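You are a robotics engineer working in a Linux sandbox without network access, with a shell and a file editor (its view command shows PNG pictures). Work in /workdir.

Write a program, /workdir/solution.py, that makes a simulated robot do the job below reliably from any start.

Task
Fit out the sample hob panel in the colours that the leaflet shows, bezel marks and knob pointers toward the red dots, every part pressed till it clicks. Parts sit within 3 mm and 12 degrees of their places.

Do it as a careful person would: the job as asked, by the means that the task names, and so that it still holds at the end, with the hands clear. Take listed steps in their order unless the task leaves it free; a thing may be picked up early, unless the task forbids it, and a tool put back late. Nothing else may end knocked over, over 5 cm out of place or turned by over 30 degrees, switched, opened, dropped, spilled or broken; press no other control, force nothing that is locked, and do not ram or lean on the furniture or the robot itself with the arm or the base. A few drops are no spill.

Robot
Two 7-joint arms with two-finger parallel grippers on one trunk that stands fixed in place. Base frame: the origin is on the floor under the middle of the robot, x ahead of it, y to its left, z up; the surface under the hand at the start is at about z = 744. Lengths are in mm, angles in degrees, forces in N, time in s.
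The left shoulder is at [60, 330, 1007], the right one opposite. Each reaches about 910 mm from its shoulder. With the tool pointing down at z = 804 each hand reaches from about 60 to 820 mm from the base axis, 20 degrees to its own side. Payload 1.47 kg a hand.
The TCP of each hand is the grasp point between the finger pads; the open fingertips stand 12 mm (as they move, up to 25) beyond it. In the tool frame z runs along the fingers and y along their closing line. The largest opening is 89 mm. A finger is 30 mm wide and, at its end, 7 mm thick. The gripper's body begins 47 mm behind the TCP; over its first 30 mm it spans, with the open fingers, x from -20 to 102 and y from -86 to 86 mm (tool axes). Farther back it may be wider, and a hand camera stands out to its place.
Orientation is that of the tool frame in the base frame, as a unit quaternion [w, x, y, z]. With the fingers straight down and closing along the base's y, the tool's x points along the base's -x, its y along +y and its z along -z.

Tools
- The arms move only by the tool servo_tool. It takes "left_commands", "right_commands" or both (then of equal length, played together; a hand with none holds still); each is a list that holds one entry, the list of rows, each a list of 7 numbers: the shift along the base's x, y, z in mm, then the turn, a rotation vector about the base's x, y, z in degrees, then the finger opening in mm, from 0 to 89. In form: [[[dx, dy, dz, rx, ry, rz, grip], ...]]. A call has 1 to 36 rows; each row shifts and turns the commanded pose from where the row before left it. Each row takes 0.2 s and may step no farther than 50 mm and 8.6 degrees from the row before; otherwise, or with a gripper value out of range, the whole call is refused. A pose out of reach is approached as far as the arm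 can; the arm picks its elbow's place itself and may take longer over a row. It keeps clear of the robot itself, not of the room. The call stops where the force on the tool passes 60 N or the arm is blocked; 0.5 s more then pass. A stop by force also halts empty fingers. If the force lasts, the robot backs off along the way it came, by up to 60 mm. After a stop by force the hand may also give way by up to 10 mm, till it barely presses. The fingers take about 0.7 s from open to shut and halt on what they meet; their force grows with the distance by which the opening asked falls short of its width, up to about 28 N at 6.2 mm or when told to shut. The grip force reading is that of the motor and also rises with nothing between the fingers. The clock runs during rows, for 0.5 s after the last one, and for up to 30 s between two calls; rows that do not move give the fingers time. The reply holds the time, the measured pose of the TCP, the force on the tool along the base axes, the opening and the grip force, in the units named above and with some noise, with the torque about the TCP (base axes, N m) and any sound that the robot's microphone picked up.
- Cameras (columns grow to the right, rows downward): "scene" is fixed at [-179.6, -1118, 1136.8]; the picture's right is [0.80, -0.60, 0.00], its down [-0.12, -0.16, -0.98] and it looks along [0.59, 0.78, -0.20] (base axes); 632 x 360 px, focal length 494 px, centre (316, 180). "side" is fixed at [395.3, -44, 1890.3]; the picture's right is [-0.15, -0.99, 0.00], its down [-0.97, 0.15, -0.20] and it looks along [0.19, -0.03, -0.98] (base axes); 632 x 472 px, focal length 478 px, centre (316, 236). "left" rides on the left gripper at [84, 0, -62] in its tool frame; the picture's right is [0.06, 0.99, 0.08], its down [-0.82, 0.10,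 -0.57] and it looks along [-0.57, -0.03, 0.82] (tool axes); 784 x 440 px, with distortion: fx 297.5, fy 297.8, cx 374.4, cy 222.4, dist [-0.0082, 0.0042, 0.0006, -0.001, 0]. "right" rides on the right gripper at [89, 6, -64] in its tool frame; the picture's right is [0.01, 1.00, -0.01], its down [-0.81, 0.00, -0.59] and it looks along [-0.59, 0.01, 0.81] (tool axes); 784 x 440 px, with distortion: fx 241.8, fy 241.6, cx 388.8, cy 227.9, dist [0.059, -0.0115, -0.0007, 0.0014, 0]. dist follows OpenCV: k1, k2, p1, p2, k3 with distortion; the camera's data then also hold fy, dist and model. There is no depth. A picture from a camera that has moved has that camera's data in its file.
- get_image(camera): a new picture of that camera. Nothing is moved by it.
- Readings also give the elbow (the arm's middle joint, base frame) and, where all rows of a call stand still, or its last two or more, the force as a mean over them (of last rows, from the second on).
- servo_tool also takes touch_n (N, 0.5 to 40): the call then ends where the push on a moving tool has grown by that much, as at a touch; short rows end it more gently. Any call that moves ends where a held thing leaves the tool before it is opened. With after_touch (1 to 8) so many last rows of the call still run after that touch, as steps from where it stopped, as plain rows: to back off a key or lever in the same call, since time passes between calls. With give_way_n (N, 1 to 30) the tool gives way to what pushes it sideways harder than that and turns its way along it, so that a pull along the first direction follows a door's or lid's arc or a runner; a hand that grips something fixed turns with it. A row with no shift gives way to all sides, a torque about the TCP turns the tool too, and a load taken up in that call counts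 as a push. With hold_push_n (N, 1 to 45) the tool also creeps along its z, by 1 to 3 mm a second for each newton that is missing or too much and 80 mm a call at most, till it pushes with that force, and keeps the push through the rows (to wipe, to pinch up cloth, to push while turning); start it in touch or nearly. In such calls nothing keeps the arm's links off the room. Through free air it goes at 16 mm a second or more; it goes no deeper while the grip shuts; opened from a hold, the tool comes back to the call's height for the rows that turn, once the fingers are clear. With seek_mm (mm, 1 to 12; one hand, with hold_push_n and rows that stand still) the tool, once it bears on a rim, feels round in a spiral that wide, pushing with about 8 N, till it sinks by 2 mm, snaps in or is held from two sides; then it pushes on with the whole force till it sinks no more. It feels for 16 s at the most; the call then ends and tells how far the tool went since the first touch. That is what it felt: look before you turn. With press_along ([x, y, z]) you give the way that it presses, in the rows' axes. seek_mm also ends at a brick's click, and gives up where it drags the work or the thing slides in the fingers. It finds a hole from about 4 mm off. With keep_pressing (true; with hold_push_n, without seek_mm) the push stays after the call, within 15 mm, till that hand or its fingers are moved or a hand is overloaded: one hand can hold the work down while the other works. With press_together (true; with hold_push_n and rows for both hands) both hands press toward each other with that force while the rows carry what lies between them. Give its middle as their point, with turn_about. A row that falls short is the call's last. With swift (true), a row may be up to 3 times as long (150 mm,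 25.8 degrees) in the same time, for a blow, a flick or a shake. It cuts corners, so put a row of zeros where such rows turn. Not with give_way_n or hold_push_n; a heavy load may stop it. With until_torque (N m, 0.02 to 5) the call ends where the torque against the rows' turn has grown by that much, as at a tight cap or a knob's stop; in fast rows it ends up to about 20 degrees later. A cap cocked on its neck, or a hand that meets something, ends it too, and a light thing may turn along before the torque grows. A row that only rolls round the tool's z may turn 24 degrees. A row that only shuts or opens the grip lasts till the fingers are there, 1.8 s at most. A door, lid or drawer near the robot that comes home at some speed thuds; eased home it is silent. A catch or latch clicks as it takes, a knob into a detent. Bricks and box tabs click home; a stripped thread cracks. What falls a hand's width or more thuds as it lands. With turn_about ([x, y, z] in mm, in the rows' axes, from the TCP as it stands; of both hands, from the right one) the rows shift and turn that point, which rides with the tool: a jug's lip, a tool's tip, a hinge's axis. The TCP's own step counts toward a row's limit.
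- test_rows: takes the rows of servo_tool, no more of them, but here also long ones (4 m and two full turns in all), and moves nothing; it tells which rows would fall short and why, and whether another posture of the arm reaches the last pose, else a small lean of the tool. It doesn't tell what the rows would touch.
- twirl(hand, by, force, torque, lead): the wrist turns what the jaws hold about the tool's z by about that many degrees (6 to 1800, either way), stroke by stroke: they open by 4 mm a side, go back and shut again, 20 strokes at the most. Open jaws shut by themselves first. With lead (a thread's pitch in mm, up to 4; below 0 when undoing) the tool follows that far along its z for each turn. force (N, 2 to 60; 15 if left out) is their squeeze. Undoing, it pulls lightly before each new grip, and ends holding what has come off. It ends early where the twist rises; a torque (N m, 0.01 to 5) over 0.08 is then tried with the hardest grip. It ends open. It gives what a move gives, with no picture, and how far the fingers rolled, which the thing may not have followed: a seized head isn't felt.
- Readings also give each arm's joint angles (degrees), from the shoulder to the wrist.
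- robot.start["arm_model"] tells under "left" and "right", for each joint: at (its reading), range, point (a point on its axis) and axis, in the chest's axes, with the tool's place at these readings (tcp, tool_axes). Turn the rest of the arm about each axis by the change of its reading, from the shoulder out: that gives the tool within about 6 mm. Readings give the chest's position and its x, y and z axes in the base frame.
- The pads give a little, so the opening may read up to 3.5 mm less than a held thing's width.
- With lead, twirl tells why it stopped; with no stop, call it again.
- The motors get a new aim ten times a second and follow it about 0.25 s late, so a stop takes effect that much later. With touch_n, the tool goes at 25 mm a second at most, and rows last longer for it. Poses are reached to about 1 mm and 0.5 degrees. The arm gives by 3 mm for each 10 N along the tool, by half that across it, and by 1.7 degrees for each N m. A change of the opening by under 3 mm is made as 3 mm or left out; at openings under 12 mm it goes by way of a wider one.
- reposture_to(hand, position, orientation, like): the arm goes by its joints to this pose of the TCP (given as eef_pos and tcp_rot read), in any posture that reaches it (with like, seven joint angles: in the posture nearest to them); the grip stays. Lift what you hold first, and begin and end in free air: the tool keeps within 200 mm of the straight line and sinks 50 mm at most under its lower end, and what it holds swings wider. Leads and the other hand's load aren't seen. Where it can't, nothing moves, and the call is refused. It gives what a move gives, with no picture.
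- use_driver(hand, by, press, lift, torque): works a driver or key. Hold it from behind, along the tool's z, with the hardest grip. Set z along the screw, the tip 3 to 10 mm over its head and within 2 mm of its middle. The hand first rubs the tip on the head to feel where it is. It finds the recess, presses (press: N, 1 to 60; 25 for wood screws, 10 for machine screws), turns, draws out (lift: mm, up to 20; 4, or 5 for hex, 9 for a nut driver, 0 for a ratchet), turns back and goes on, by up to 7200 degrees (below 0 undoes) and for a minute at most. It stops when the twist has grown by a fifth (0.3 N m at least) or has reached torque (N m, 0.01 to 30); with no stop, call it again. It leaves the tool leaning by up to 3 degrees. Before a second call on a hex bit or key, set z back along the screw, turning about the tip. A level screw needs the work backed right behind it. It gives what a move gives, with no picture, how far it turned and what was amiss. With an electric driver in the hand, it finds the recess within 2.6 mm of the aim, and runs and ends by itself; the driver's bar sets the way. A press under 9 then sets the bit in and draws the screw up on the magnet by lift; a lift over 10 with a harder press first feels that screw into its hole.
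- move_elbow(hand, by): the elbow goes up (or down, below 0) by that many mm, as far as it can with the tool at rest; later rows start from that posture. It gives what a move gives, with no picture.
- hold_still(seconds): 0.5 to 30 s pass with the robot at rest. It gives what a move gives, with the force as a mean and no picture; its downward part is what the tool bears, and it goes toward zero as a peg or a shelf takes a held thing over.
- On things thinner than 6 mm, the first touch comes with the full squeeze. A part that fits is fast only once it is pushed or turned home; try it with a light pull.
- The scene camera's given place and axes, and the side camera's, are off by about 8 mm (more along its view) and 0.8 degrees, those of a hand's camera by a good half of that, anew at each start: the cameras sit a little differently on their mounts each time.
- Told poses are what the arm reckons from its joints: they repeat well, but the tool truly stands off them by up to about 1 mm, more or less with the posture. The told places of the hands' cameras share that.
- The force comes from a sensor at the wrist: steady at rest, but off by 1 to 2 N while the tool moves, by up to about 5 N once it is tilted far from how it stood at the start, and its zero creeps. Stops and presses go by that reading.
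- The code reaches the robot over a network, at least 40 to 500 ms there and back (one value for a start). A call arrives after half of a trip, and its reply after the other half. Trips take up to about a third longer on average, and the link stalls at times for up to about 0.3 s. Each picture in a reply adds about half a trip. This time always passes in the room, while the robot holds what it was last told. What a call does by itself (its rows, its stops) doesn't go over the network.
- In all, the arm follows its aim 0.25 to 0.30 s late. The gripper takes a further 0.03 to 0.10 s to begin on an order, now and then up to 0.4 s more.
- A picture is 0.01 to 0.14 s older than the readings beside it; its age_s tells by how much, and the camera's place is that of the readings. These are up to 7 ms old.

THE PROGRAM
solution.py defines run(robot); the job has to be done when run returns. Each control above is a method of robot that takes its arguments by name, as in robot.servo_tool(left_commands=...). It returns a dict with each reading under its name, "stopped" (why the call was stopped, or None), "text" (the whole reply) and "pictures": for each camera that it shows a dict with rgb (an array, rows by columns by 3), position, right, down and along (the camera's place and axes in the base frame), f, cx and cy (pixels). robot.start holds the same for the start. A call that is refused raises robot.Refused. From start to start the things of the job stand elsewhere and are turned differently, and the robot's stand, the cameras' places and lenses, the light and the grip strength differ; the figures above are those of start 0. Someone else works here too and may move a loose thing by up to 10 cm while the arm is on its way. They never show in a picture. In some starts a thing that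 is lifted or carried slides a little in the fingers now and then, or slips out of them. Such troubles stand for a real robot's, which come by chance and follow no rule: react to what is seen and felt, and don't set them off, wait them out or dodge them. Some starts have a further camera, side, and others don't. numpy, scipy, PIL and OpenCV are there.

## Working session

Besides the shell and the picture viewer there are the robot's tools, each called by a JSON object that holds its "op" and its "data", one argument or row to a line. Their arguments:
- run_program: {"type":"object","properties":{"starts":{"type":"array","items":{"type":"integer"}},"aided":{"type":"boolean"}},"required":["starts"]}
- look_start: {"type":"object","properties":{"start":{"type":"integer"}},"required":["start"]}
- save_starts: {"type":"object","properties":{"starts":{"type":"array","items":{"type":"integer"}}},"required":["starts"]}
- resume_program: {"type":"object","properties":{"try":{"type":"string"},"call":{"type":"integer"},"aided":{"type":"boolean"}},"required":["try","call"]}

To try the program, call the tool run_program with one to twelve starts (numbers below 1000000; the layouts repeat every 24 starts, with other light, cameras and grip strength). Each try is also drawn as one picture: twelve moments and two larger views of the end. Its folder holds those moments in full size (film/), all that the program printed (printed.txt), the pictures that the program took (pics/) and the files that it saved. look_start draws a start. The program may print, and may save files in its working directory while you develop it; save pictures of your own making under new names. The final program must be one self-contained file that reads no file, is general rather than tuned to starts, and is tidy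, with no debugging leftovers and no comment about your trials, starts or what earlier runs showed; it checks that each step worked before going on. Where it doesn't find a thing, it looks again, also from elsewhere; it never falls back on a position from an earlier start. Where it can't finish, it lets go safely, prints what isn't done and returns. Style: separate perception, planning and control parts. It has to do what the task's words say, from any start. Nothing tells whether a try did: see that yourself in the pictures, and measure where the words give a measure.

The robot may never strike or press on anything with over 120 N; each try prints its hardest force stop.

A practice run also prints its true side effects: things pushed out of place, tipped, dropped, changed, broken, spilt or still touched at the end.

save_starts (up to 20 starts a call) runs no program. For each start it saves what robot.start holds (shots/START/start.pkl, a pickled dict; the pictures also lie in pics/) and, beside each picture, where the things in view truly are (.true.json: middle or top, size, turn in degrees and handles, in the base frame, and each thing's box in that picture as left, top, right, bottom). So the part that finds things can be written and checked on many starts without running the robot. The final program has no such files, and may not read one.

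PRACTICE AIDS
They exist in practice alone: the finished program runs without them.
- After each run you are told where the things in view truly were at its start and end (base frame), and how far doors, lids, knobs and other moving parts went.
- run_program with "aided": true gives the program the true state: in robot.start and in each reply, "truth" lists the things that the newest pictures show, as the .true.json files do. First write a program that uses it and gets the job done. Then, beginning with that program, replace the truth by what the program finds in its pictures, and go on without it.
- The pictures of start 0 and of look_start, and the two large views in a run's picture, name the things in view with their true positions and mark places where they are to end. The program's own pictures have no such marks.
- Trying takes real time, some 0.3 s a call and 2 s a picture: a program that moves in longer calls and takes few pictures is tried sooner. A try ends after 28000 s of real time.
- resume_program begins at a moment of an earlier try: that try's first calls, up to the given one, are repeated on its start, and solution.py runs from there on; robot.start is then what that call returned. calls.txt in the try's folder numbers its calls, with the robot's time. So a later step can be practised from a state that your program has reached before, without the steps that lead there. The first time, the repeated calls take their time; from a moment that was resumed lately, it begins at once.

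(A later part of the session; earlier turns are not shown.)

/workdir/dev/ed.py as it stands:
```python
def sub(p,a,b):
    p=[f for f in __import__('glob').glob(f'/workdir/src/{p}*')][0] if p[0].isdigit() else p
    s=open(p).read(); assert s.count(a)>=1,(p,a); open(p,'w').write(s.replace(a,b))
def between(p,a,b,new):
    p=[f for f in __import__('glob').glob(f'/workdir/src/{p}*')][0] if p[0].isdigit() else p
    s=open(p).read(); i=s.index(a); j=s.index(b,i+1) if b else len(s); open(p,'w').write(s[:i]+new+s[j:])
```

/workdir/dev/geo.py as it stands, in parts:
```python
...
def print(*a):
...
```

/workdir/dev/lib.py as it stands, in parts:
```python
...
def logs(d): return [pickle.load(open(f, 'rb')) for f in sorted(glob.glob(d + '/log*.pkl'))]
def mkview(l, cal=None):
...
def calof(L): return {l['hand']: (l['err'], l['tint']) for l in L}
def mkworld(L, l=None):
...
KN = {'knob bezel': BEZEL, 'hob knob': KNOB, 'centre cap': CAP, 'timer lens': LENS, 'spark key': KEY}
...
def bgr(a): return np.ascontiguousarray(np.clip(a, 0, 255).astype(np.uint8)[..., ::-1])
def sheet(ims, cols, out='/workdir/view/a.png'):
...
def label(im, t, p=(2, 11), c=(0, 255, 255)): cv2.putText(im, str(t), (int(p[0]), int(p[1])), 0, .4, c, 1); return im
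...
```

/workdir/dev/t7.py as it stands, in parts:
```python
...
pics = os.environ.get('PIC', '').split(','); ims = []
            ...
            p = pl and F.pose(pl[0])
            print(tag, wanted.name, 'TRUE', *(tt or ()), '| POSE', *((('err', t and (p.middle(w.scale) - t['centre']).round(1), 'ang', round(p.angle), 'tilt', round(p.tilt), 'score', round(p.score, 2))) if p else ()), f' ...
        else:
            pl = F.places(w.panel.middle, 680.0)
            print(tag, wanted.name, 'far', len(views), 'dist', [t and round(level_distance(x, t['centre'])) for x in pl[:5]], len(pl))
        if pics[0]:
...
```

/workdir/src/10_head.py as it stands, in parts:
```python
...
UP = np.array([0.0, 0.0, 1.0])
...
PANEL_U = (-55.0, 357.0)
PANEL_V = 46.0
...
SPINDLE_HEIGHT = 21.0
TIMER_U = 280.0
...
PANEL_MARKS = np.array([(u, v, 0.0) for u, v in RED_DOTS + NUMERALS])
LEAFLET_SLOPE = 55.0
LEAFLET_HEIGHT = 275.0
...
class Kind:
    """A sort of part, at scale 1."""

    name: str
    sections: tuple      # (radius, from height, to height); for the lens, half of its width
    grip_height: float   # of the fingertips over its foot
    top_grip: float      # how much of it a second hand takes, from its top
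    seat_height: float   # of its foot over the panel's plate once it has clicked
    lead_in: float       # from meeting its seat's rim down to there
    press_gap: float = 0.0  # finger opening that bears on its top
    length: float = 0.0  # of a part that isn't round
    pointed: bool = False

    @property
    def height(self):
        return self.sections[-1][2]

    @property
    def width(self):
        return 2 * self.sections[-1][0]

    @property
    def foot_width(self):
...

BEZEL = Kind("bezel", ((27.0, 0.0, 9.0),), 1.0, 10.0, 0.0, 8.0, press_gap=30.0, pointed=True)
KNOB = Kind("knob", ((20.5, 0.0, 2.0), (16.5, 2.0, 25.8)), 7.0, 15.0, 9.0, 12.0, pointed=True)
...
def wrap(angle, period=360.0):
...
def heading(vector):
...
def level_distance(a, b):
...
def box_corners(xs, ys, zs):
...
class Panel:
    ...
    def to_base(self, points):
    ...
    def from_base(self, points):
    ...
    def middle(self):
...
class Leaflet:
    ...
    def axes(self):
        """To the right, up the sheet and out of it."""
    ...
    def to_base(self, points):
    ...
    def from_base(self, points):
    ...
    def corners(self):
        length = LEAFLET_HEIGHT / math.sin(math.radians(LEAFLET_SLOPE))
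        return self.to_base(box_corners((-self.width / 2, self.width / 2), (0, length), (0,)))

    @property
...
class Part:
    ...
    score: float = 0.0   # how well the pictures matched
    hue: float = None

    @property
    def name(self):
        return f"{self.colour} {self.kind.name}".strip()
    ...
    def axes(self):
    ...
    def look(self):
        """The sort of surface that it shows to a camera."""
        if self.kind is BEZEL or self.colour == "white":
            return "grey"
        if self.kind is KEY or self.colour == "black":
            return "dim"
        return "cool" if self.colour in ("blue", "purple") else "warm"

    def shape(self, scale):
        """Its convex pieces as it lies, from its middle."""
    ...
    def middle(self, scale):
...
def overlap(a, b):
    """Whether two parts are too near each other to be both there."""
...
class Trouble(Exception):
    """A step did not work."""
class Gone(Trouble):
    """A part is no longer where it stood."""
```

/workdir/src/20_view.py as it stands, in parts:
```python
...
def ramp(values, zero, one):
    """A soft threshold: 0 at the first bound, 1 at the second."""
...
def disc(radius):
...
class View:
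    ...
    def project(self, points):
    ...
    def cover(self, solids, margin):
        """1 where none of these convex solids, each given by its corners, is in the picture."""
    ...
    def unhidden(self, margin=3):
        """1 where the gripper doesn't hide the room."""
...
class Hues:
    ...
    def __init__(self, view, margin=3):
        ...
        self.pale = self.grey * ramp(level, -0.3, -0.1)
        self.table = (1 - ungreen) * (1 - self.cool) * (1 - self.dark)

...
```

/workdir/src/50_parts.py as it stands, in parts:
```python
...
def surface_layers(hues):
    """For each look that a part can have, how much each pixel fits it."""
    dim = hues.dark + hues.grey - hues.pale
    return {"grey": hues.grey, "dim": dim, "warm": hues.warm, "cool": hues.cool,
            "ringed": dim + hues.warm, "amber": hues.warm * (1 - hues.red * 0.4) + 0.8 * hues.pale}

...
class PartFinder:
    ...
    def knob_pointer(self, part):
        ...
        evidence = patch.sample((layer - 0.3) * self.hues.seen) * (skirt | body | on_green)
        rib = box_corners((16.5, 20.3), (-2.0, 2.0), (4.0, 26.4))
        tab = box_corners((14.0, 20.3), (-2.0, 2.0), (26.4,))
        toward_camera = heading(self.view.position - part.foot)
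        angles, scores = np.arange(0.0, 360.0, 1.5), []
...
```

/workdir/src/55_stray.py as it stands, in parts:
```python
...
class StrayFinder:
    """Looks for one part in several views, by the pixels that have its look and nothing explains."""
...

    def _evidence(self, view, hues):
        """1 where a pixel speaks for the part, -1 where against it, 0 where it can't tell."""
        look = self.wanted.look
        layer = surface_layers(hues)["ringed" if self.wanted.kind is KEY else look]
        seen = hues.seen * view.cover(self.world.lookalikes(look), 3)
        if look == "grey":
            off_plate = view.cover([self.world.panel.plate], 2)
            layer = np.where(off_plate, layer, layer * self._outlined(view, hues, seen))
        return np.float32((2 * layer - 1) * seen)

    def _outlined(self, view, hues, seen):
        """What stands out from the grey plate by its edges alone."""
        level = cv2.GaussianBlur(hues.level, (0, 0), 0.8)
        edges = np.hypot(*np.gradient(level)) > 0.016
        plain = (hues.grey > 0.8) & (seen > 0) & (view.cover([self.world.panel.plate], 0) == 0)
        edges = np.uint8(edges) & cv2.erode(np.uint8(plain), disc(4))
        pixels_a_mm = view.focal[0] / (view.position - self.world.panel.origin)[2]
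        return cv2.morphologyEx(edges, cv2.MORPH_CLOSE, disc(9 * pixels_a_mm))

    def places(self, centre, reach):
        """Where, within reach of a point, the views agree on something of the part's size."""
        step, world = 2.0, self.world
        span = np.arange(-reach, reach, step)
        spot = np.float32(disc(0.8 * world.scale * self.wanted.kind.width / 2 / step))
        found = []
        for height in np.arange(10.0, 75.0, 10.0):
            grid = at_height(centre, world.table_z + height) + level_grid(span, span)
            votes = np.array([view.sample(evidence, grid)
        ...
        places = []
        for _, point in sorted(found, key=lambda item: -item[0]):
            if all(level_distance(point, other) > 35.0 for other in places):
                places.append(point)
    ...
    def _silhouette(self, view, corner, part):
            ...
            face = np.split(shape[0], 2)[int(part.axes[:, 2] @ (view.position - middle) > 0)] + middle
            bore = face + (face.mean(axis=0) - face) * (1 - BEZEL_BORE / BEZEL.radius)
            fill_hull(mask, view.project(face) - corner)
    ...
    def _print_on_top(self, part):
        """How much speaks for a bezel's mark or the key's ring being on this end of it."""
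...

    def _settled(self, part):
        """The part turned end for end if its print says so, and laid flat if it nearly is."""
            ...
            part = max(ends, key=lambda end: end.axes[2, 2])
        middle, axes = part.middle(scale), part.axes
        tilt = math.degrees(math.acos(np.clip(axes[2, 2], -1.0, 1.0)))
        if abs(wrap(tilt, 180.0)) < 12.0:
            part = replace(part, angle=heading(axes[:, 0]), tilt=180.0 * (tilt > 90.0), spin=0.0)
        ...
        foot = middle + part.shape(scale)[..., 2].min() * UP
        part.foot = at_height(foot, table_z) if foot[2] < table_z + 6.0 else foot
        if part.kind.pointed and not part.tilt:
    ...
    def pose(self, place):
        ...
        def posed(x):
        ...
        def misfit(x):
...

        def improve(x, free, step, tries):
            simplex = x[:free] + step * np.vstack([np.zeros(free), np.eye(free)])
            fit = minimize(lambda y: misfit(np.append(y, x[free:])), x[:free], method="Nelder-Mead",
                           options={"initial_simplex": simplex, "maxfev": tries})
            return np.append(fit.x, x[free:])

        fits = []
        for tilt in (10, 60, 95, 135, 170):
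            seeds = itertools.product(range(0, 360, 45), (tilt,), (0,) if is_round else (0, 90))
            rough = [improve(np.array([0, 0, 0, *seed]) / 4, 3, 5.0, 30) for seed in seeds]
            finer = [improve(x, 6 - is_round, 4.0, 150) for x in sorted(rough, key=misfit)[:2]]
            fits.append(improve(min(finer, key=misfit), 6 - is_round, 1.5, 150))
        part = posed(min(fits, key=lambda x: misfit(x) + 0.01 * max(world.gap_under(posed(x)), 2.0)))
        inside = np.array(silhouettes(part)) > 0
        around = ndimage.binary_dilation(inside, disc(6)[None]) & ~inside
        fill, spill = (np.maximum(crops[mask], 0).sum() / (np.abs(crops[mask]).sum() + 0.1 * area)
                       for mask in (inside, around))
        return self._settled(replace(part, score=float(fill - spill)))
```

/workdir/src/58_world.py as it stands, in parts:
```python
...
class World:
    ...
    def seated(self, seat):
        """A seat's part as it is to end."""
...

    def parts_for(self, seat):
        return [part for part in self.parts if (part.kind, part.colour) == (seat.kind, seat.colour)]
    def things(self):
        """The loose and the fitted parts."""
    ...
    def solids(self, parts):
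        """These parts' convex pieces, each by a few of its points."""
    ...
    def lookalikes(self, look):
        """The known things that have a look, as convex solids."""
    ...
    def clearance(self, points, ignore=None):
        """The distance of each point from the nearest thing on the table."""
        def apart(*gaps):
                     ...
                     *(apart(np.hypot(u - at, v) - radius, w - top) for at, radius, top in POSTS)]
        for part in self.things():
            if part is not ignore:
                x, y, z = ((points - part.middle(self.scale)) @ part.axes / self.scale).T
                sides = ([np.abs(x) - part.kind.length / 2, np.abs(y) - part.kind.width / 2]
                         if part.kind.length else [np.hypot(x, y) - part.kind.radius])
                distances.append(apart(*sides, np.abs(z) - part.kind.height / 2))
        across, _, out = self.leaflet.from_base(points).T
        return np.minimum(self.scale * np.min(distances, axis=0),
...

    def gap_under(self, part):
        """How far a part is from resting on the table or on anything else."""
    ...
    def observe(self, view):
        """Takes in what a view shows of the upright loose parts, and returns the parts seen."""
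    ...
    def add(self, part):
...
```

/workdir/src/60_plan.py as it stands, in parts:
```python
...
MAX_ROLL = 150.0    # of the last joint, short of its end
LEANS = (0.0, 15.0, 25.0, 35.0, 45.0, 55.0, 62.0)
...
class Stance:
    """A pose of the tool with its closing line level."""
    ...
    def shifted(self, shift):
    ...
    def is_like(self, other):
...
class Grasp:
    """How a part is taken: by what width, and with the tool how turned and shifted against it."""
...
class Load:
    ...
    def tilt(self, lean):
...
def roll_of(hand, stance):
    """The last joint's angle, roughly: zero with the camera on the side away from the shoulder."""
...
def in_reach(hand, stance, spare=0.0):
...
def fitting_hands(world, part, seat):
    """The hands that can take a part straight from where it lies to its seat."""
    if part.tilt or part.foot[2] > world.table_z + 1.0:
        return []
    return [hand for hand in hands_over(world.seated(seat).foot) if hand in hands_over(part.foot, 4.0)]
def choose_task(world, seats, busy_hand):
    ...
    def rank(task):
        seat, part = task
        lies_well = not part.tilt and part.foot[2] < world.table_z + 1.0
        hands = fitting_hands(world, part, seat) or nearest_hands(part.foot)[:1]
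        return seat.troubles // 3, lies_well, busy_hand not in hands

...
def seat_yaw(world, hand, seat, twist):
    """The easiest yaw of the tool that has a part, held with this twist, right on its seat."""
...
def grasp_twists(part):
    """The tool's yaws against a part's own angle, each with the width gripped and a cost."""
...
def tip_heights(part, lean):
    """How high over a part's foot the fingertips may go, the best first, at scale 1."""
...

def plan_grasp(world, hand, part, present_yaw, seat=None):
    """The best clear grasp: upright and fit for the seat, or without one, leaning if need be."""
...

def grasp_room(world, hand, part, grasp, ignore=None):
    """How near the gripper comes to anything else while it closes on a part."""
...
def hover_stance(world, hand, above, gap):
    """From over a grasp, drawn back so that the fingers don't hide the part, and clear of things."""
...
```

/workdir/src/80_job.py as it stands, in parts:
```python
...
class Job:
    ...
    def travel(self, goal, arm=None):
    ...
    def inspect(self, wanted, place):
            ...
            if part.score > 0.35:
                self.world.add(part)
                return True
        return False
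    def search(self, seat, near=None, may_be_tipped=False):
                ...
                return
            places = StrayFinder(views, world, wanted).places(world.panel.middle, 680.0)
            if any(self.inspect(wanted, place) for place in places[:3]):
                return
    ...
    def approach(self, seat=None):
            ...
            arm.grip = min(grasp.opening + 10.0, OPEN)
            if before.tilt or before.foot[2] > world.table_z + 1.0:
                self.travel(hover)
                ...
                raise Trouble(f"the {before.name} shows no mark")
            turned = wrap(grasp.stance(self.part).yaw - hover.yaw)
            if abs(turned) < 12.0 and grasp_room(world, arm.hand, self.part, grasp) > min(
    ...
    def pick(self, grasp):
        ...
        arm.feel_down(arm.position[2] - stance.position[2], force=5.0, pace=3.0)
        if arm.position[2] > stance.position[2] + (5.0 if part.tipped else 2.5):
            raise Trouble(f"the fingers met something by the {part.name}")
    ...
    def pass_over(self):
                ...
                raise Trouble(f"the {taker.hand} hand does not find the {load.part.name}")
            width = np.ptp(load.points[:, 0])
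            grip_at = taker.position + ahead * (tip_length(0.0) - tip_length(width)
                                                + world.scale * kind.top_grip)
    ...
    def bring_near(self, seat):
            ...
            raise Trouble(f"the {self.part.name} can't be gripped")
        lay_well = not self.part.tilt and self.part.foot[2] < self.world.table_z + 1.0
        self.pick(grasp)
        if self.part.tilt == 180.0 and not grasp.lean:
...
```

View /workdir/view/a.png

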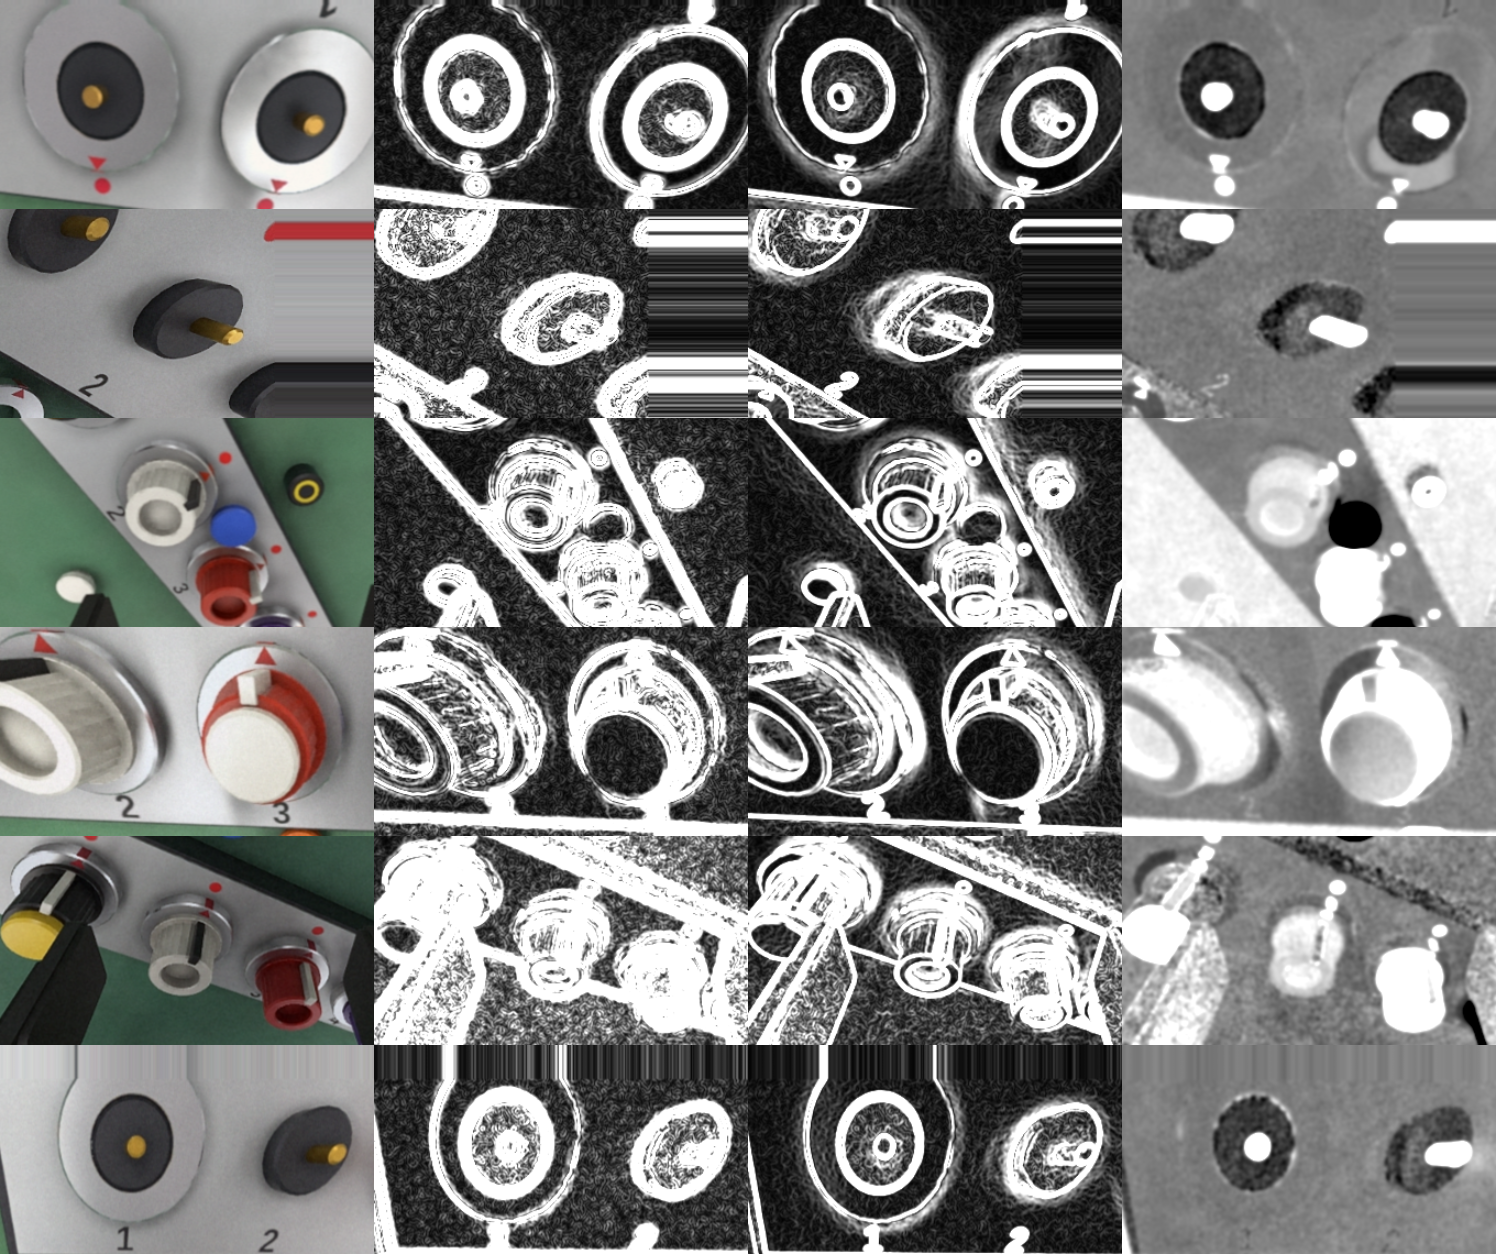

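```bash
cd /workdir && cat > /tmp/e.py <<'E'
exec(open('/workdir/dev/ed.py').read())
# model
sub('10', '''    press_gap: float = 0.0  # finger''', '''    rests: tuple         # the tilts at which it can lie on a level top
    press_gap: float = 0.0  # finger''')
between('10', 'BEZEL = Kind(', 'BEZEL_BORE', '''BEZEL = Kind("bezel", ((27.0, 0.0, 9.0),), grip_height=1.0, top_grip=10.0, seat_height=0.0,
             lead_in=8.0, rests=(0, 90, 180), press_gap=30.0, pointed=True)
KNOB = Kind("knob", ((20.5, 0.0, 2.0), (16.5, 2.0, 25.8)), grip_height=7.0, top_grip=15.0,
            seat_height=9.0, lead_in=12.0, rests=(0, 90, 100, 180), pointed=True)
CAP = Kind("cap", ((10.0, 0.0, 7.0), (13.2, 7.0, 12.3)), grip_height=5.0, top_grip=5.0,
           seat_height=28.1, lead_in=6.7, rests=(0, 65, 90, 180))
KEY = Kind("spark key", ((11.0, 0.0, 17.2),), grip_height=3.0, top_grip=8.0, seat_height=0.0,
           lead_in=11.5, rests=(0, 90, 180))
LENS = Kind("timer lens", ((17.0, 0.0, 15.0),), grip_height=5.0, top_grip=11.0, seat_height=0.5,
            lead_in=4.5, rests=(0, 90), length=52.0)
KNOB_POINTER = (20.3, 2.0)  # how far it stands out from the axis, and half its width
''')
sub('10', '''        if self.kind is BEZEL or self.colour == "white":
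            return "grey"
        if self.kind is KEY or self.colour == "black":
            return "dim"
        return "cool" if self.colour in ("blue", "purple") else "warm"
''', '''        looks = {"white": "ivory", "black": "dim", "blue": "cool", "purple": "cool"}
        return {BEZEL: "grey", KEY: "dim"}.get(self.kind) or looks.get(self.colour, "warm")
''')
sub('10', '''    hue: float = None

''', '''    hue: float = None
    inspected: bool = False  # whether its pose comes from close views from several sides

''')
sub('10', '''        length = LEAFLET_HEIGHT / math.sin(math.radians(LEAFLET_SLOPE))
        return self.to_base(box_corners((-self.width / 2, self.width / 2), (0, length), (0,)))
''', '''        """Of the sheet with a margin round it."""
        half, length = self.width / 2 + 12.0, LEAFLET_HEIGHT / math.sin(math.radians(LEAFLET_SLOPE))
        return self.to_base(box_corners((-half, half), (-4.0, length + 30.0), (0.0,)))
''')
sub('10', '''    @property
    def black_pieces(self):''', '''    @property
    def prints(self):
        """Its dots, numerals and words, each by its corners."""
        words = box_corners((TIMER_U - 26.0, PANEL_U[1]), (-43.0, -29.0), (0.0,))
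        marks = box_corners((-4.5, 4.5), (-5.5, 5.5), (0.0,)) + PANEL_MARKS[:, None]
        return [self.to_base(corners) for corners in (*marks, words)]

    @property
    def black_pieces(self):''')
# hues
sub('20', '''        self.table = (1 - ungreen)''', '''        yellowish = ramp(cv2.GaussianBlur(red / 2 - blue, (0, 0), 1.3), 0.018, 0.036)
        self.ivory = self.grey * np.maximum(yellowish, 0.5 * (view.rgb.max(axis=-1) > 238))
        self.shadow = self.dark * (1 - ungreen) * ramp(level, -1.25, -1.0)
        self.table = (1 - ungreen)''')
sub('50', '''    return {"grey": hues.grey, "dim": dim, "warm": hues.warm, "cool": hues.cool,
            "ringed": dim + hues.warm, "amber"''', '''    return {"grey": hues.grey, "ivory": hues.ivory, "dim": dim, "warm": hues.warm, "cool": hues.cool,
            "ringed": dim + hues.warm, "amber"''')
sub('50', '''        rib = box_corners((16.5, 20.3), (-2.0, 2.0), (4.0, 26.4))
        tab = box_corners((14.0, 20.3), (-2.0, 2.0), (26.4,))
''', '''        end, half = KNOB_POINTER
        rib = box_corners((KNOB.width / 2, end), (-half, half), (4.0, 26.4))
        tab = box_corners((14.0, end), (-half, half), (26.4,))
''')
# stray
between('55', '    def _evidence', '    def places', '''    def _evidence(self, view, hues):
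        """Up to 1 where a pixel speaks for the part, down to -1 where against it."""
        world, look = self.world, self.wanted.look
        layer = surface_layers(hues)["ringed" if self.wanted.kind is KEY else look]
        seen = hues.seen * view.cover(world.lookalikes(look), 3) * (1 - hues.shadow)
        if self.wanted.kind is BEZEL:
            off_plate = view.cover([world.panel.plate], 2)
            layer = layer * np.maximum(off_plate, self._outlined(view, off_plate))
        if self.wanted.kind is LENS:
            seen = seen * (1 - hues.pale * view.cover([world.panel.plate], 2))  # glare
        # A thing that is known may stand in front of the part.
        may_hide = 1 - view.cover([world.panel.body, *world.solids(world.things())], 1)
        return np.float32(np.maximum(2 * layer - 1, 0.8 * may_hide - 1) * seen)

    def _outlined(self, view, off_plate):
        """What stands out from the grey plate by its edges alone."""
        panel = self.world.panel
        level = np.log(view.rgb + 8.0).mean(axis=-1)
        detail = cv2.GaussianBlur(level, (0, 0), 1.0) - cv2.GaussianBlur(level, (0, 0), 3.0)
        known = panel.black_pieces + panel.prints + self.world.lookalikes("grey")
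        plain = view.cover(known, 8) * view.unhidden(8) * (1 - off_plate)
        edges = (np.hypot(*np.gradient(detail)) > 0.015) * plain
        edges = np.maximum(edges, 1 - view.cover(panel.black_pieces[4:], 4))
        reach = 8.0 * view.focal[0] / (view.position - panel.origin)[2]
        return cv2.erode(cv2.dilate(np.uint8(edges), disc(reach)), disc(reach + 3))

''')
sub('55', '''    def places(self, centre, reach):
        """Where, within reach of a point, the views agree on something of the part's size."""''', '''    def places(self, centre, reach):
        """Where, round a point, the views agree on something of the part's size; the best first."""''')
sub('55', '''        for _, point in sorted(found, key=lambda item: -item[0]):
''', '''        for _, point in sorted(found, key=lambda item: level_distance(item[1], centre) / 1200 - item[0]):
''')
sub('55', '''        if abs(wrap(tilt, 180.0)) < 12.0:''', '''        if abs(wrap(tilt, 180.0)) < 170.0 / part.kind.radius:''')
sub('55', '''table_z + 6.0 else foot''', '''table_z + 3.0 else foot''')
between('55', '        def improve(x', '        inside = np.array', '''        def improve(x, free, step, tries):
            ways = np.eye(6)[free]
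            simplex = step * np.vstack([np.zeros(len(free)), np.eye(len(free))])
            fit = minimize(lambda y: misfit(x + y @ ways), simplex[0], method="Nelder-Mead",
                           options={"initial_simplex": simplex, "maxfev": tries})
            return x + fit.x @ ways

        def fit_from(tilt, floor=None):
            """The best pose at a tilt on a level floor, or without a floor, at about that tilt."""
            angles = (0,) if is_round and not tilt % 180 else range(0, 360, 45)
            spins = (0,) if is_round or not tilt else (0, 90)
            seeds = box_corners(angles, (tilt,), spins) @ np.eye(6)[3:] / 4
            shifts, turns = [0, 1, 2], [3, 4] if is_round else [3, 4, 5]
            if floor is not None:
                seeds[:, 2] = [floor - posed(seed).foot[2] for seed in seeds]
                shifts, turns = [0, 1], [3]
            rough = sorted((improve(seed, shifts, 5.0, 30) for seed in seeds), key=misfit)
            finer = min((improve(x, shifts + turns, 4.0, 120) for x in rough[:2]), key=misfit)
            best = improve(finer, shifts + turns, 1.5, 120)
            gap = world.gap_round(posed(best))
            # Any other pose than one of rest needs something to lean on.
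            doubt = max(-gap - 2.0, 0.0) + (4.0 + max(gap - 2.0, 0.0)) * (floor is None)
            return misfit(best) + 0.012 * doubt, posed(best)

        floors = [world.table_z, world.panel.origin[2]][:1 + world.near_panel(place, 12.0)]
        fits = [fit_from(*rest) for rest in itertools.product(self.wanted.kind.rests, floors)]
        if world.clearance(place[None])[0] < self.wanted.kind.radius + 15.0:
            fits += [fit_from(tilt) for tilt in (10, 60, 95, 135, 170)]
        _, part = min(fits, key=lambda fit: fit[0])
''')
between('58', '    def gap_under', '        for part in self.things():\n            if np.linalg', '''    def gap_round(self, part):
        """How far a part is from touching anything but the table."""
        return self.clearance(part.middle(self.scale) + np.vstack(part.shape(self.scale)), part).min()

    def near_panel(self, points, margin):
        """Whether any of the points lies over the panel or within a margin of it."""
        u, v, _ = self.panel.from_base(points).T
        return bool(np.any((u > PANEL_U[0] - margin) & (u < PANEL_U[1] + margin)
                           & (np.abs(v) < PANEL_V + margin)))

    def free_height(self, start, end, radius=60.0):
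        """The top of the highest thing near the straight way between two points."""
        way = np.linspace(start, end, 40)
        tops = [self.table_z + self.scale * KNOB.height]
        if self.near_panel(way, radius):
            tops.append(self.panel.origin[2] + self.scale * SPINDLE_HEIGHT)
''')
between('58', '''                sides = ([np.abs(x)''', '        across, _, out', '''                z = z + part.kind.height / 2
                for radius, low, high in part.kind.sections:
                    sides = ([np.abs(x) - part.kind.length / 2, np.abs(y) - radius]
                             if part.kind.length else [np.hypot(x, y) - radius])
                    distances.append(apart(*sides, low - z, z - high))
                if part.kind is KNOB:
                    distances.append(apart(-x, x - KNOB_POINTER[0], np.abs(y) - KNOB_POINTER[1], -z,
                                           z - KNOB.height))
''')
sub('58', '''    def parts_for(self''', '''    def lies_well(self, part):
        return not part.tilt and part.foot[2] < self.table_z + 1.0

    def parts_for(self''')
# plan
sub('60', '''    if part.tilt or part.foot[2] > world.table_z + 1.0:
        return []''', '''    if not world.lies_well(part):
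        return []''')
sub('60', '''        lies_well = not part.tilt and part.foot[2] < world.table_z + 1.0
''', '')
sub('60', 'seat.troubles // 3, lies_well,', 'seat.troubles // 3, world.lies_well(part),')
between('60', 'def plan_grasp', 'def grasp_room', '''def grasp_options(world, hand, part, lean, seat, scanty):
    """The grasps in reach at one lean, with costs; scanty ones hold by the fingers' very edges."""
    heights, aheads = tip_heights(part, lean), [0.0, 6.0, -6.0]
    if scanty:
        top = np.ptp(part.shape(1.0)[..., 2])
        heights.append(top / 2 - 2.0 if part.tipped else max(0.6 * top, top - 7.0, heights[0] + 4.5))
        aheads += [11.0, -11.0]
    skirt = 2.0 * (part.kind is KNOB and not part.tilt) + 3.0 * bool(part.tilt)
    for (twist, width, cost), (rank, height), ahead in itertools.product(
            grasp_twists(part), enumerate(heights), aheads):
        grasp = Grasp(twist, lean, world.scale * width, 6.0 + skirt, world.scale * height, ahead)
        stance = grasp.stance(part)
        rolls = [roll_of(hand, stance)]
        if seat:
            goal = Stance(world.seated(seat).foot, seat_yaw(world, hand, seat, twist))
            rolls.append(roll_of(hand, goal))
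        if (abs(rolls[-1]) > MAX_ROLL or (seat and cost > 10.0) or (lean > 0 and ahead > 0)
                or not in_reach(hand, stance) or not in_reach(hand, stance.shifted(60.0 * UP))):
            continue
        cost += sum((roll / 110.0) ** 4 for roll in rolls) + abs(rolls[0] - rolls[-1]) / 300.0
        cost += abs(ahead - 6.0 * (part.tipped and part.tilt > 50.0 and abs(twist) < 90.0)) / 2.5
        cost += 3.0 * rank + 6.0 * sum(stance.is_like(other) for other in world.failed_grasps)
        yield cost, grasp
        yield cost + 2.5, replace(grasp, margin=2.5 if scanty else 3.5 + skirt / 2)


def plan_grasp(world, hand, part, present_yaw, seat=None):
    """The best clear grasp: upright and fit for the seat, or without one, leaning if need be."""
    leans = (-15.0, *LEANS) if 75.0 < part.tilt < 130.0 else LEANS
    rounds = [(1.0, 0.0)] if seat else itertools.product((1.0, 0.3, -1.5), leans)
    for least_room, lean in rounds:
        best_cost, best = math.inf, None
        for cost, grasp in sorted(grasp_options(world, hand, part, lean, seat, least_room < 1.0),
                                  key=lambda option: option[0]):
            cost += min(abs(wrap(grasp.stance(part).yaw - present_yaw)), 30.0) / 30.0
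            if cost < best_cost:
                room = grasp_room(world, hand, part, grasp)
                cost += 16.0 / max(room - least_room + 1.0, 1e-6)
                if room > least_room and cost < best_cost:
                    best_cost, best = cost, grasp
        if best:
            return best
    return None


''')
# job
between('80', '            if before.tilt or before.foot', '            turned = wrap', '''            if not world.lies_well(before) or (before.inspected and not seat):
                self.travel(hover)
                return grasp
            self.travel(hover_stance(world, arm.hand, hover, arm.grip))
            seen = [part for part in world.observe(arm.look())
                    if part.name == before.name and overlap(part, before)]
            if not seen or (before.kind.pointed and seen[0].angle is None):
                if before.inspected:
                    world.add(before)
                    return None
                if seen:
                    raise Trouble(f"the {before.name} shows no mark")
                raise Gone(f"the {before.name} is not where it was")
            self.part = seen[0]
''')
sub('80', '''(5.0 if part.tipped else 2.5):''', '''np.clip(depth - 8.5, 1.5, 6.0):''')
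sub('80', '''            width = np.ptp(load.points[:, 0])
''', '''            width = world.scale * kind.width
''')
sub('80', '''        lay_well = not self.part.tilt and self.part.foot[2] < self.world.table_z + 1.0
''', '''        lay_well = self.world.lies_well(self.part) and not self.part.inspected
''')
sub('80', '''                self.world.add(part)
                return True''', '''                self.world.add(replace(part, inspected=True))
                return True''')
sub('80', '''            places = StrayFinder(views, world, wanted).places(world.panel.middle, 680.0)
''', '''            centre = world.panel.middle if near is None else near
            places = StrayFinder(views, world, wanted).places(centre, 900.0)
''')
sub('dev/t7.py', 'F.places(w.panel.middle, 680.0)', 'F.places(mid, 900.0)')
sub('dev/t7.py', "print(tag, wanted.name, 'TRUE'", "bad = not p or not t or np.abs(p.middle(w.scale) - t['centre']).max() > 2 or abs(p.tilt - t['tilt']) > 8 or p.score < .6\n            if bad or pics[0]: print(tag, wanted.name, 'TRUE'")
sub('dev/t7.py', "print(tag, wanted.name, 'far'", "if not (t and pl and level_distance(pl[0], t['centre']) < 15): print(tag, wanted.name, 'far'")
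E
python3 /tmp/e.py; (python3 dev/t7.py 012 013_start10 013_start5 > /tmp/o1.txt & python3 dev/t7.py 013_start8 013_start9 > /tmp/o2.txt; wait); cat /tmp/o1.txt /tmp/o2.txt | sed -e 's/\.0,/,/g' -e 's/\.0\]/]/g' -e 's/  */ /g' -e 's/^013_//' -e 's/TRUE \[[^]]*\]//'
```

```text
8:31 bezel  yaw 81.0 tilt 0 uvw [-72, 121, -18] | POSE err [218.1 -0.8 51. ] ang -63 tilt 122 score 0.19 2.2s
8:34 bezel  yaw 81.0 tilt 0 uvw [-72, 121, -18] | POSE err [ 0.3 -0.1 0.5] ang -170 tilt 180 score 0.63 2.1s
8:37 bezel far 3 dist [32, 230, 260, 462, 407] 11
8:40 bezel  yaw 81.0 tilt 0 uvw [-73, 122, -18] | POSE err [223.5 0.3 51.8] ang -64 tilt 116 score 0.2 2.2s
8:43 bezel  yaw 81.0 tilt 0 uvw [-73, 122, -18] | POSE err [-0.2 -0.7 0.5] ang -170 tilt 180 score 0.51 0.8s
8:47 bezel far 3 dist [93, 7, 136, 242, 435] 17
8:50 bezel  yaw 135.0 tilt 0 uvw [-16, 145, -18] | POSE err [158.1 64.9 81.2] ang -77 tilt 101 score 0.22 2.2s
8:57 bezel far 3 dist [38, 260, 126, 186, 435] 11
8:60 bezel  yaw 81.0 tilt 0 uvw [-73, 122, -18] | POSE err [-0.7 -0. 0.5] ang 176 tilt 180 score 0.49 2.1s
8:66 bezel far 3 dist [34, 226, 260, 462, 132] 10
8:69 bezel  yaw 81.0 tilt 0 uvw [-73, 122, -18] | POSE err [218.1 1. 58.8] ang -70 tilt 113 score 0.19 2.1s
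8:72 bezel  yaw 81.0 tilt 0 uvw [-73, 122, -18] | POSE err [-0.5 -0.8 0.5] ang 175 tilt 180 score 0.53 0.8s
8:81 bezel  yaw 81.0 tilt 0 uvw [-73, 122, -18] | POSE err [-0.3 -0.6 0.5] ang -164 tilt 180 score 0.49 0.8s
8:85 bezel far 3 dist [39, 259, 292, 341, 385] 10
8:88 bezel  yaw 81.0 tilt 0 uvw [-73, 122, -18] | POSE err [-0.4 -0.4 0.5] ang -170 tilt 180 score 0.5 0.8s
8:92 bezel far 3 dist [39, 260, 290, 339, 385] 8
8:95 bezel  yaw 81.0 tilt 0 uvw [-73, 122, -18] | POSE err [-0.5 -0.5 0.5] ang -178 tilt 180 score 0.5 0.9s
8:99 bezel far 3 dist [38, 260, 291, 339, 383] 9
8:102 bezel  yaw 81.0 tilt 0 uvw [-73, 122, -18] | POSE err [-0.4 -0.5 0.5] ang -176 tilt 180 score 0.5 0.9s
8:106 bezel far 3 dist [38, 259, 291, 386, 340] 9
8:109 bezel  yaw 81.0 tilt 0 uvw [-73, 122, -18] | POSE err [-0.4 -0.7 0.5] ang 178 tilt 180 score 0.5 0.8s
8:113 bezel far 3 dist [37, 259, 292, 340, 383] 9
8:116 bezel  yaw 81.0 tilt 0 uvw [-73, 122, -18] | POSE err [-0.5 -0.7 0.5] ang -177 tilt 180 score 0.5 0.8s
8:120 bezel far 3 dist [38, 259, 291, 382, 338] 9
8:123 bezel  yaw 81.0 tilt 0 uvw [-73, 122, -18] | POSE err [-0.1 -0.4 0.5] ang -180 tilt 180 score 0.51 0.8s
8:127 bezel far 3 dist [37, 259, 290, 339, 383] 9
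8:130 bezel  yaw 81.0 tilt 0 uvw [-73, 122, -18] | POSE err [-0.6 -0.6 0.5] ang -172 tilt 180 score 0.49 0.8s
8:134 bezel far 3 dist [33, 259, 291, 384, 440] 9
8:137 bezel  yaw 81.0 tilt 0 uvw [-73, 122, -18] | POSE err [-0.6 -0.7 0.5] ang 179 tilt 180 score 0.49 0.8s
8:171 spark key  yaw -43.0 tilt 90 uvw [311, -85, -11] | POSE err [-1.1 -0.9 -2.2] ang -173 tilt 180 score 0.86 0.5s
8:183 timer lens  yaw 81.0 tilt 0 uvw [297, -71, -15] | POSE err [3.5 0.8 0.7] ang 81 tilt 0 score 0.67 1.7s
9:31 bezel far 3 dist [73, 6, 242, 139, 101] 9
9:34 bezel  yaw -30.0 tilt 26 uvw [5, -68, -7] | POSE err [ 1.6 -0.7 -0.1] ang -173 tilt 23 score 0.58 2.1s
9:37 bezel  yaw -30.0 tilt 26 uvw [5, -68, -7] | POSE err [ 80.6 -299.9 12.4] ang 112 tilt 0 score 0.23 2.7s
9:40 bezel  yaw -30.0 tilt 26 uvw [5, -68, -7] | POSE err [ 73.3 -316.3 36.3] ang -142 tilt 90 score 0.12 2.6s
9:48 bezel far 8 dist [242, 276, 332, 162, 6] 11
9:51 bezel  yaw -30.0 tilt 26 uvw [5, -68, -7] | POSE err [ 1.6 -0.6 0.1] ang -175 tilt 23 score 0.57 2.1s
9:113 timer lens far 3 dist [None, None, None, None] 4
9:116 timer lens TRUE | POSE err None ang 25 tilt 0 score 0.64 0.6s
9:119 timer lens  yaw -144.0 tilt 180 uvw [335, 117, -16] | POSE err [ 1.7 -0.6 1.3] ang 38 tilt 0 score 0.66 0.6s
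9:122 timer lens TRUE | POSE err None ang 38 tilt 0 score 0.66 0.6s
9:125 timer lens  yaw -147.0 tilt 180 uvw [335, 118, -16] | POSE err [ 2.1 -1.6 1.3] ang 35 tilt 0 score 0.66 0.6s
9:128 timer lens TRUE | POSE err None ang 36 tilt 0 score 0.65 0.6s
9:131 timer lens TRUE | POSE err None ang 39 tilt 0 score 0.66 0.6s
9:134 timer lens  yaw -146.0 tilt 180 uvw [339, 119, -16] | POSE err [ 1.3 -0.9 1.3] ang 39 tilt 0 score 0.65 0.6s
9:137 timer lens TRUE | POSE err None ang 39 tilt 0 score 0.66 0.6s
9:140 timer lens  yaw -146.0 tilt 180 uvw [337, 120, -16] | POSE err [ 1.7 -0.7 1.3] ang 38 tilt 0 score 0.66 0.6sTraceback (most recent call last):
  File "/workdir/dev/t7.py", line 2, in <module>
    exec(open('/workdir/dev/lib.py').read())
    ~~~~^^^^^^^^^^^^^^^^^^^^^^^^^^^^^^^^^^^^
  File "<string>", line 27, in <module>
FileNotFoundError: [Errno 2] No such file or directory: '/workdir/view/a.png'
```

```bash
cd /workdir && rm runs/013_start8/stray{069,072,078,081,085,088,092,095,099,102,106,109,113,116,120,123,127,130,134,137}.pkl runs/013_start9/stray{122,125,128,131,134,137,140}.pkl; cat > dev/t7.sh <<'E'
#!/bin/bash
cd /workdir; rm -f view/a.png; i=0
for a in "$@"; do for d in runs/$a*; do echo $(basename $d); done; done | xargs -P2 -I{} sh -c 'OMP_NUM_THREADS=1 python3 dev/t7.py {} > /tmp/t7_{}.txt'
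for a in "$@"; do cat /tmp/t7_$a*.txt; done | sed -e 's/\.0,/,/g' -e 's/\.0\]/]/g' -e 's/  */ /g' -e 's/TRUE \[[^]]*\]//'
E
chmod +x dev/t7.sh; dev/t7.sh 012 013_start10 013_start5; PIC=013_8:171,013_8:31,013_9:37,013_9:34 python3 dev/t7.py 013 | cut -c1-20
```

```text
012_5:30 bezel far 3 dist [153, 2, 252, 274, 306] 6
013_5:28 bezel  yaw -26.0 tilt 4 uvw [-107, -5, -7] | POSE 0.4s
013_8:31 bezel TRUE 
013_8:171 spark key 
013_9:34 bezel TRUE 
013_9:37 bezel TRUE 
```

View /workdir/view/a.png

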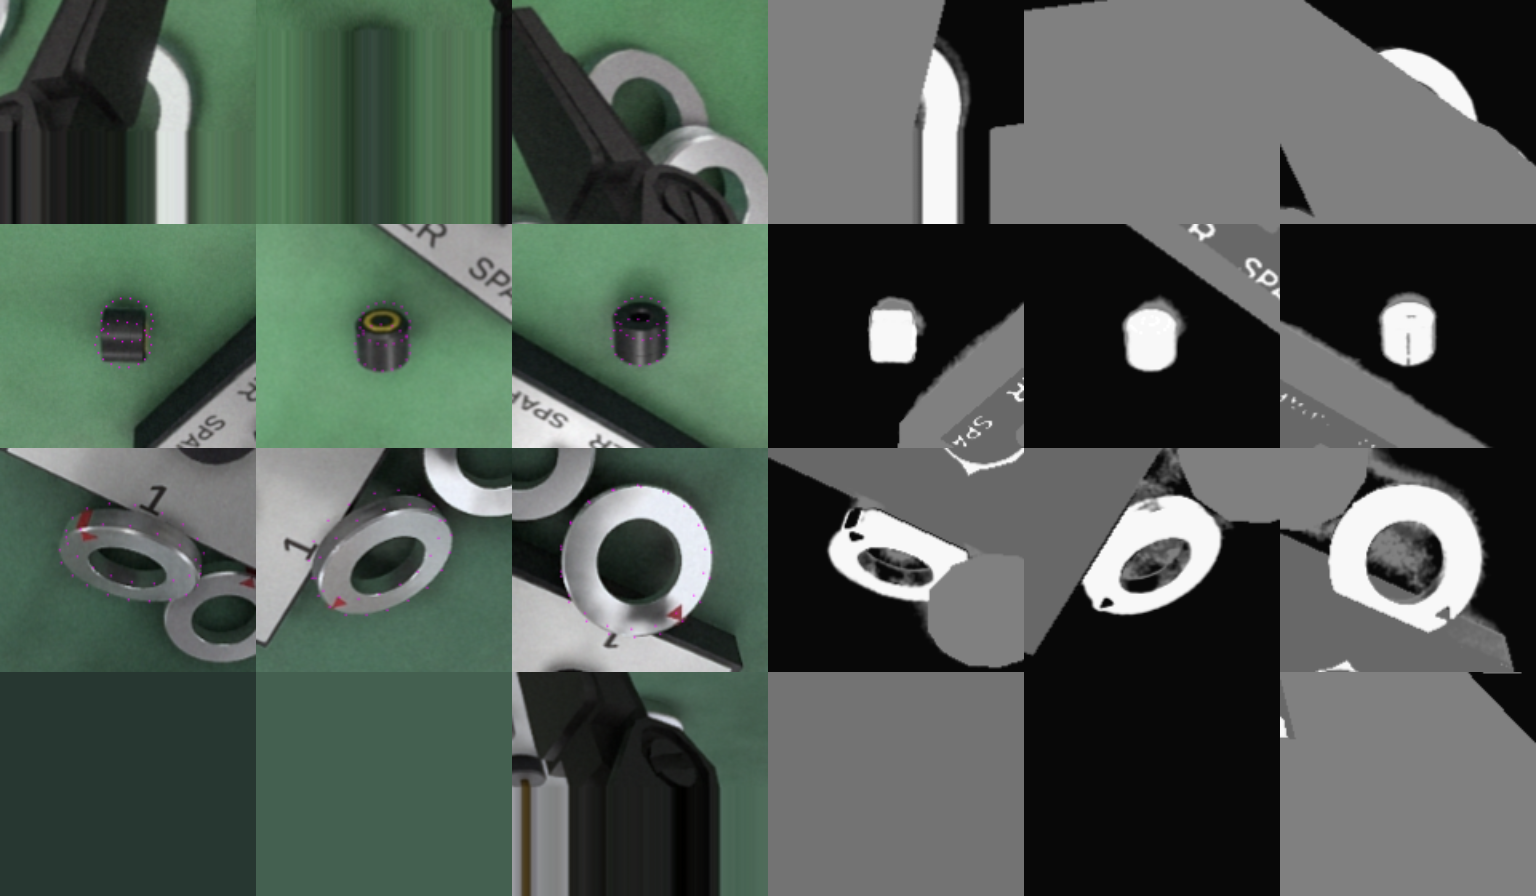

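```bash
cd /workdir && cat > /tmp/e.py <<'E'
exec(open('/workdir/dev/ed.py').read())
sub('55', ''' * (1 - hues.shadow)
''', '''
''')
sub('55', '''"ringed" if self.wanted.kind is KEY else look]
''', '''"ringed" if self.wanted.kind is KEY else look] * (1 - hues.shadow)
''')
sub('55', '''        return np.float32(np.maximum(2 * layer - 1, 0.8 * may_hide - 1) * seen)''', '''        doubt = np.maximum(0.8 * may_hide, 0.6 * hues.shadow)
        return np.float32((np.maximum(2 * layer, doubt) - 1) * seen)''')
sub('55', '''        edges = np.maximum(edges, 1 - view.cover(panel.black_pieces[4:], 4))
        reach = 8.0 * view.focal[0] / (view.position - panel.origin)[2]
        return cv2.erode(cv2.dilate(np.uint8(edges), disc(reach)), disc(reach + 3))
''', '''        off_bosses = view.cover(panel.black_pieces[4:], 3)
        reach = 8.0 * view.focal[0] / (view.position - panel.origin)[2]
        edges = np.uint8(np.maximum(edges, 1 - off_bosses))
        return cv2.erode(cv2.dilate(edges, disc(reach)), disc(reach + 3)) * off_bosses
''')
sub('55', '''            return misfit(best) + 0.012 * doubt, posed(best)
''', '''            part, printed = self._right_way_round(posed(best))
            return misfit(best) + 0.012 * doubt - 0.06 * max(printed, 0.0), part
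''')
between('55', '    def _settled', '        middle, axes =', '''    def _right_way_round(self, part):
        """A part whose ends have one outline, turned as its print says; and how much says so."""
        ends = [part, replace(part, tilt=part.tilt + 180.0)]
        if part.kind in (BEZEL, KEY):
            return max(((end, self._print_on_top(end)) for end in ends), key=lambda end: end[1])
        return ends[int(part.kind is LENS and part.axes[2, 2] < 0.0)], 0.0

    def _settled(self, part):
        """The part laid flat and on the table if it nearly is so, with its mark's heading."""
        scale, table_z = self.world.scale, self.world.table_z
''')
E
python3 /tmp/e.py; cat > /tmp/a.py <<'E'
exec(open('/workdir/dev/lib.py').read())
KK = {k.name: k for k in KN.values()}
ims=[]
for run, n, ks in (('012_start5',30,(0,2)),('013_start9',48,(1,2,5)),('013_start8',47,(1,))):
    d='/workdir/runs/'+run; L = logs(d); cal = calof(L); s = pickle.load(open(d+'/stray%03d.pkl'%n, 'rb')); ls = L[s['first'] - 1:s['last']]
    w = mkworld(L, ls[-1]); w.parts = [Part(**dict(p, kind=KK[p['kind']])) for p in s['parts']]
    views = [mkview(l, cal) for l in ls]; F = StrayFinder(views, w, Part(KK[s['kind']], np.zeros(3), s['colour']))
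    pl = F.places(w.panel.middle, 900); print([w.panel.from_base(p).round().astype(int).tolist() for p in pl[:5]])
    for k in ks:
        v, e = views[k], F.evidence[k]; im = v.rgb*0.6; im[...,0] += 200*np.maximum(e,0); im[e==0] *= 0.4; im = bgr(im)
        for i,p in enumerate(pl[:5]): label(im, i, v.project(p))
        ims.append(im)
sheet(ims, 2)
E
python3 /tmp/a.py
```

```text
[[166, 159, -12], [38, 84, -12], [265, 183, -12], [567, 5, -2]]
[[231, -95, -13], [11, -70, -13], [-103, 7, -13], [485, 169, -13], [463, -92, -3]]
[[-19, 144, -12], [555, -135, -12], [-96, 87, -12], [-51, 319, 16], [589, -149, -3]]
```

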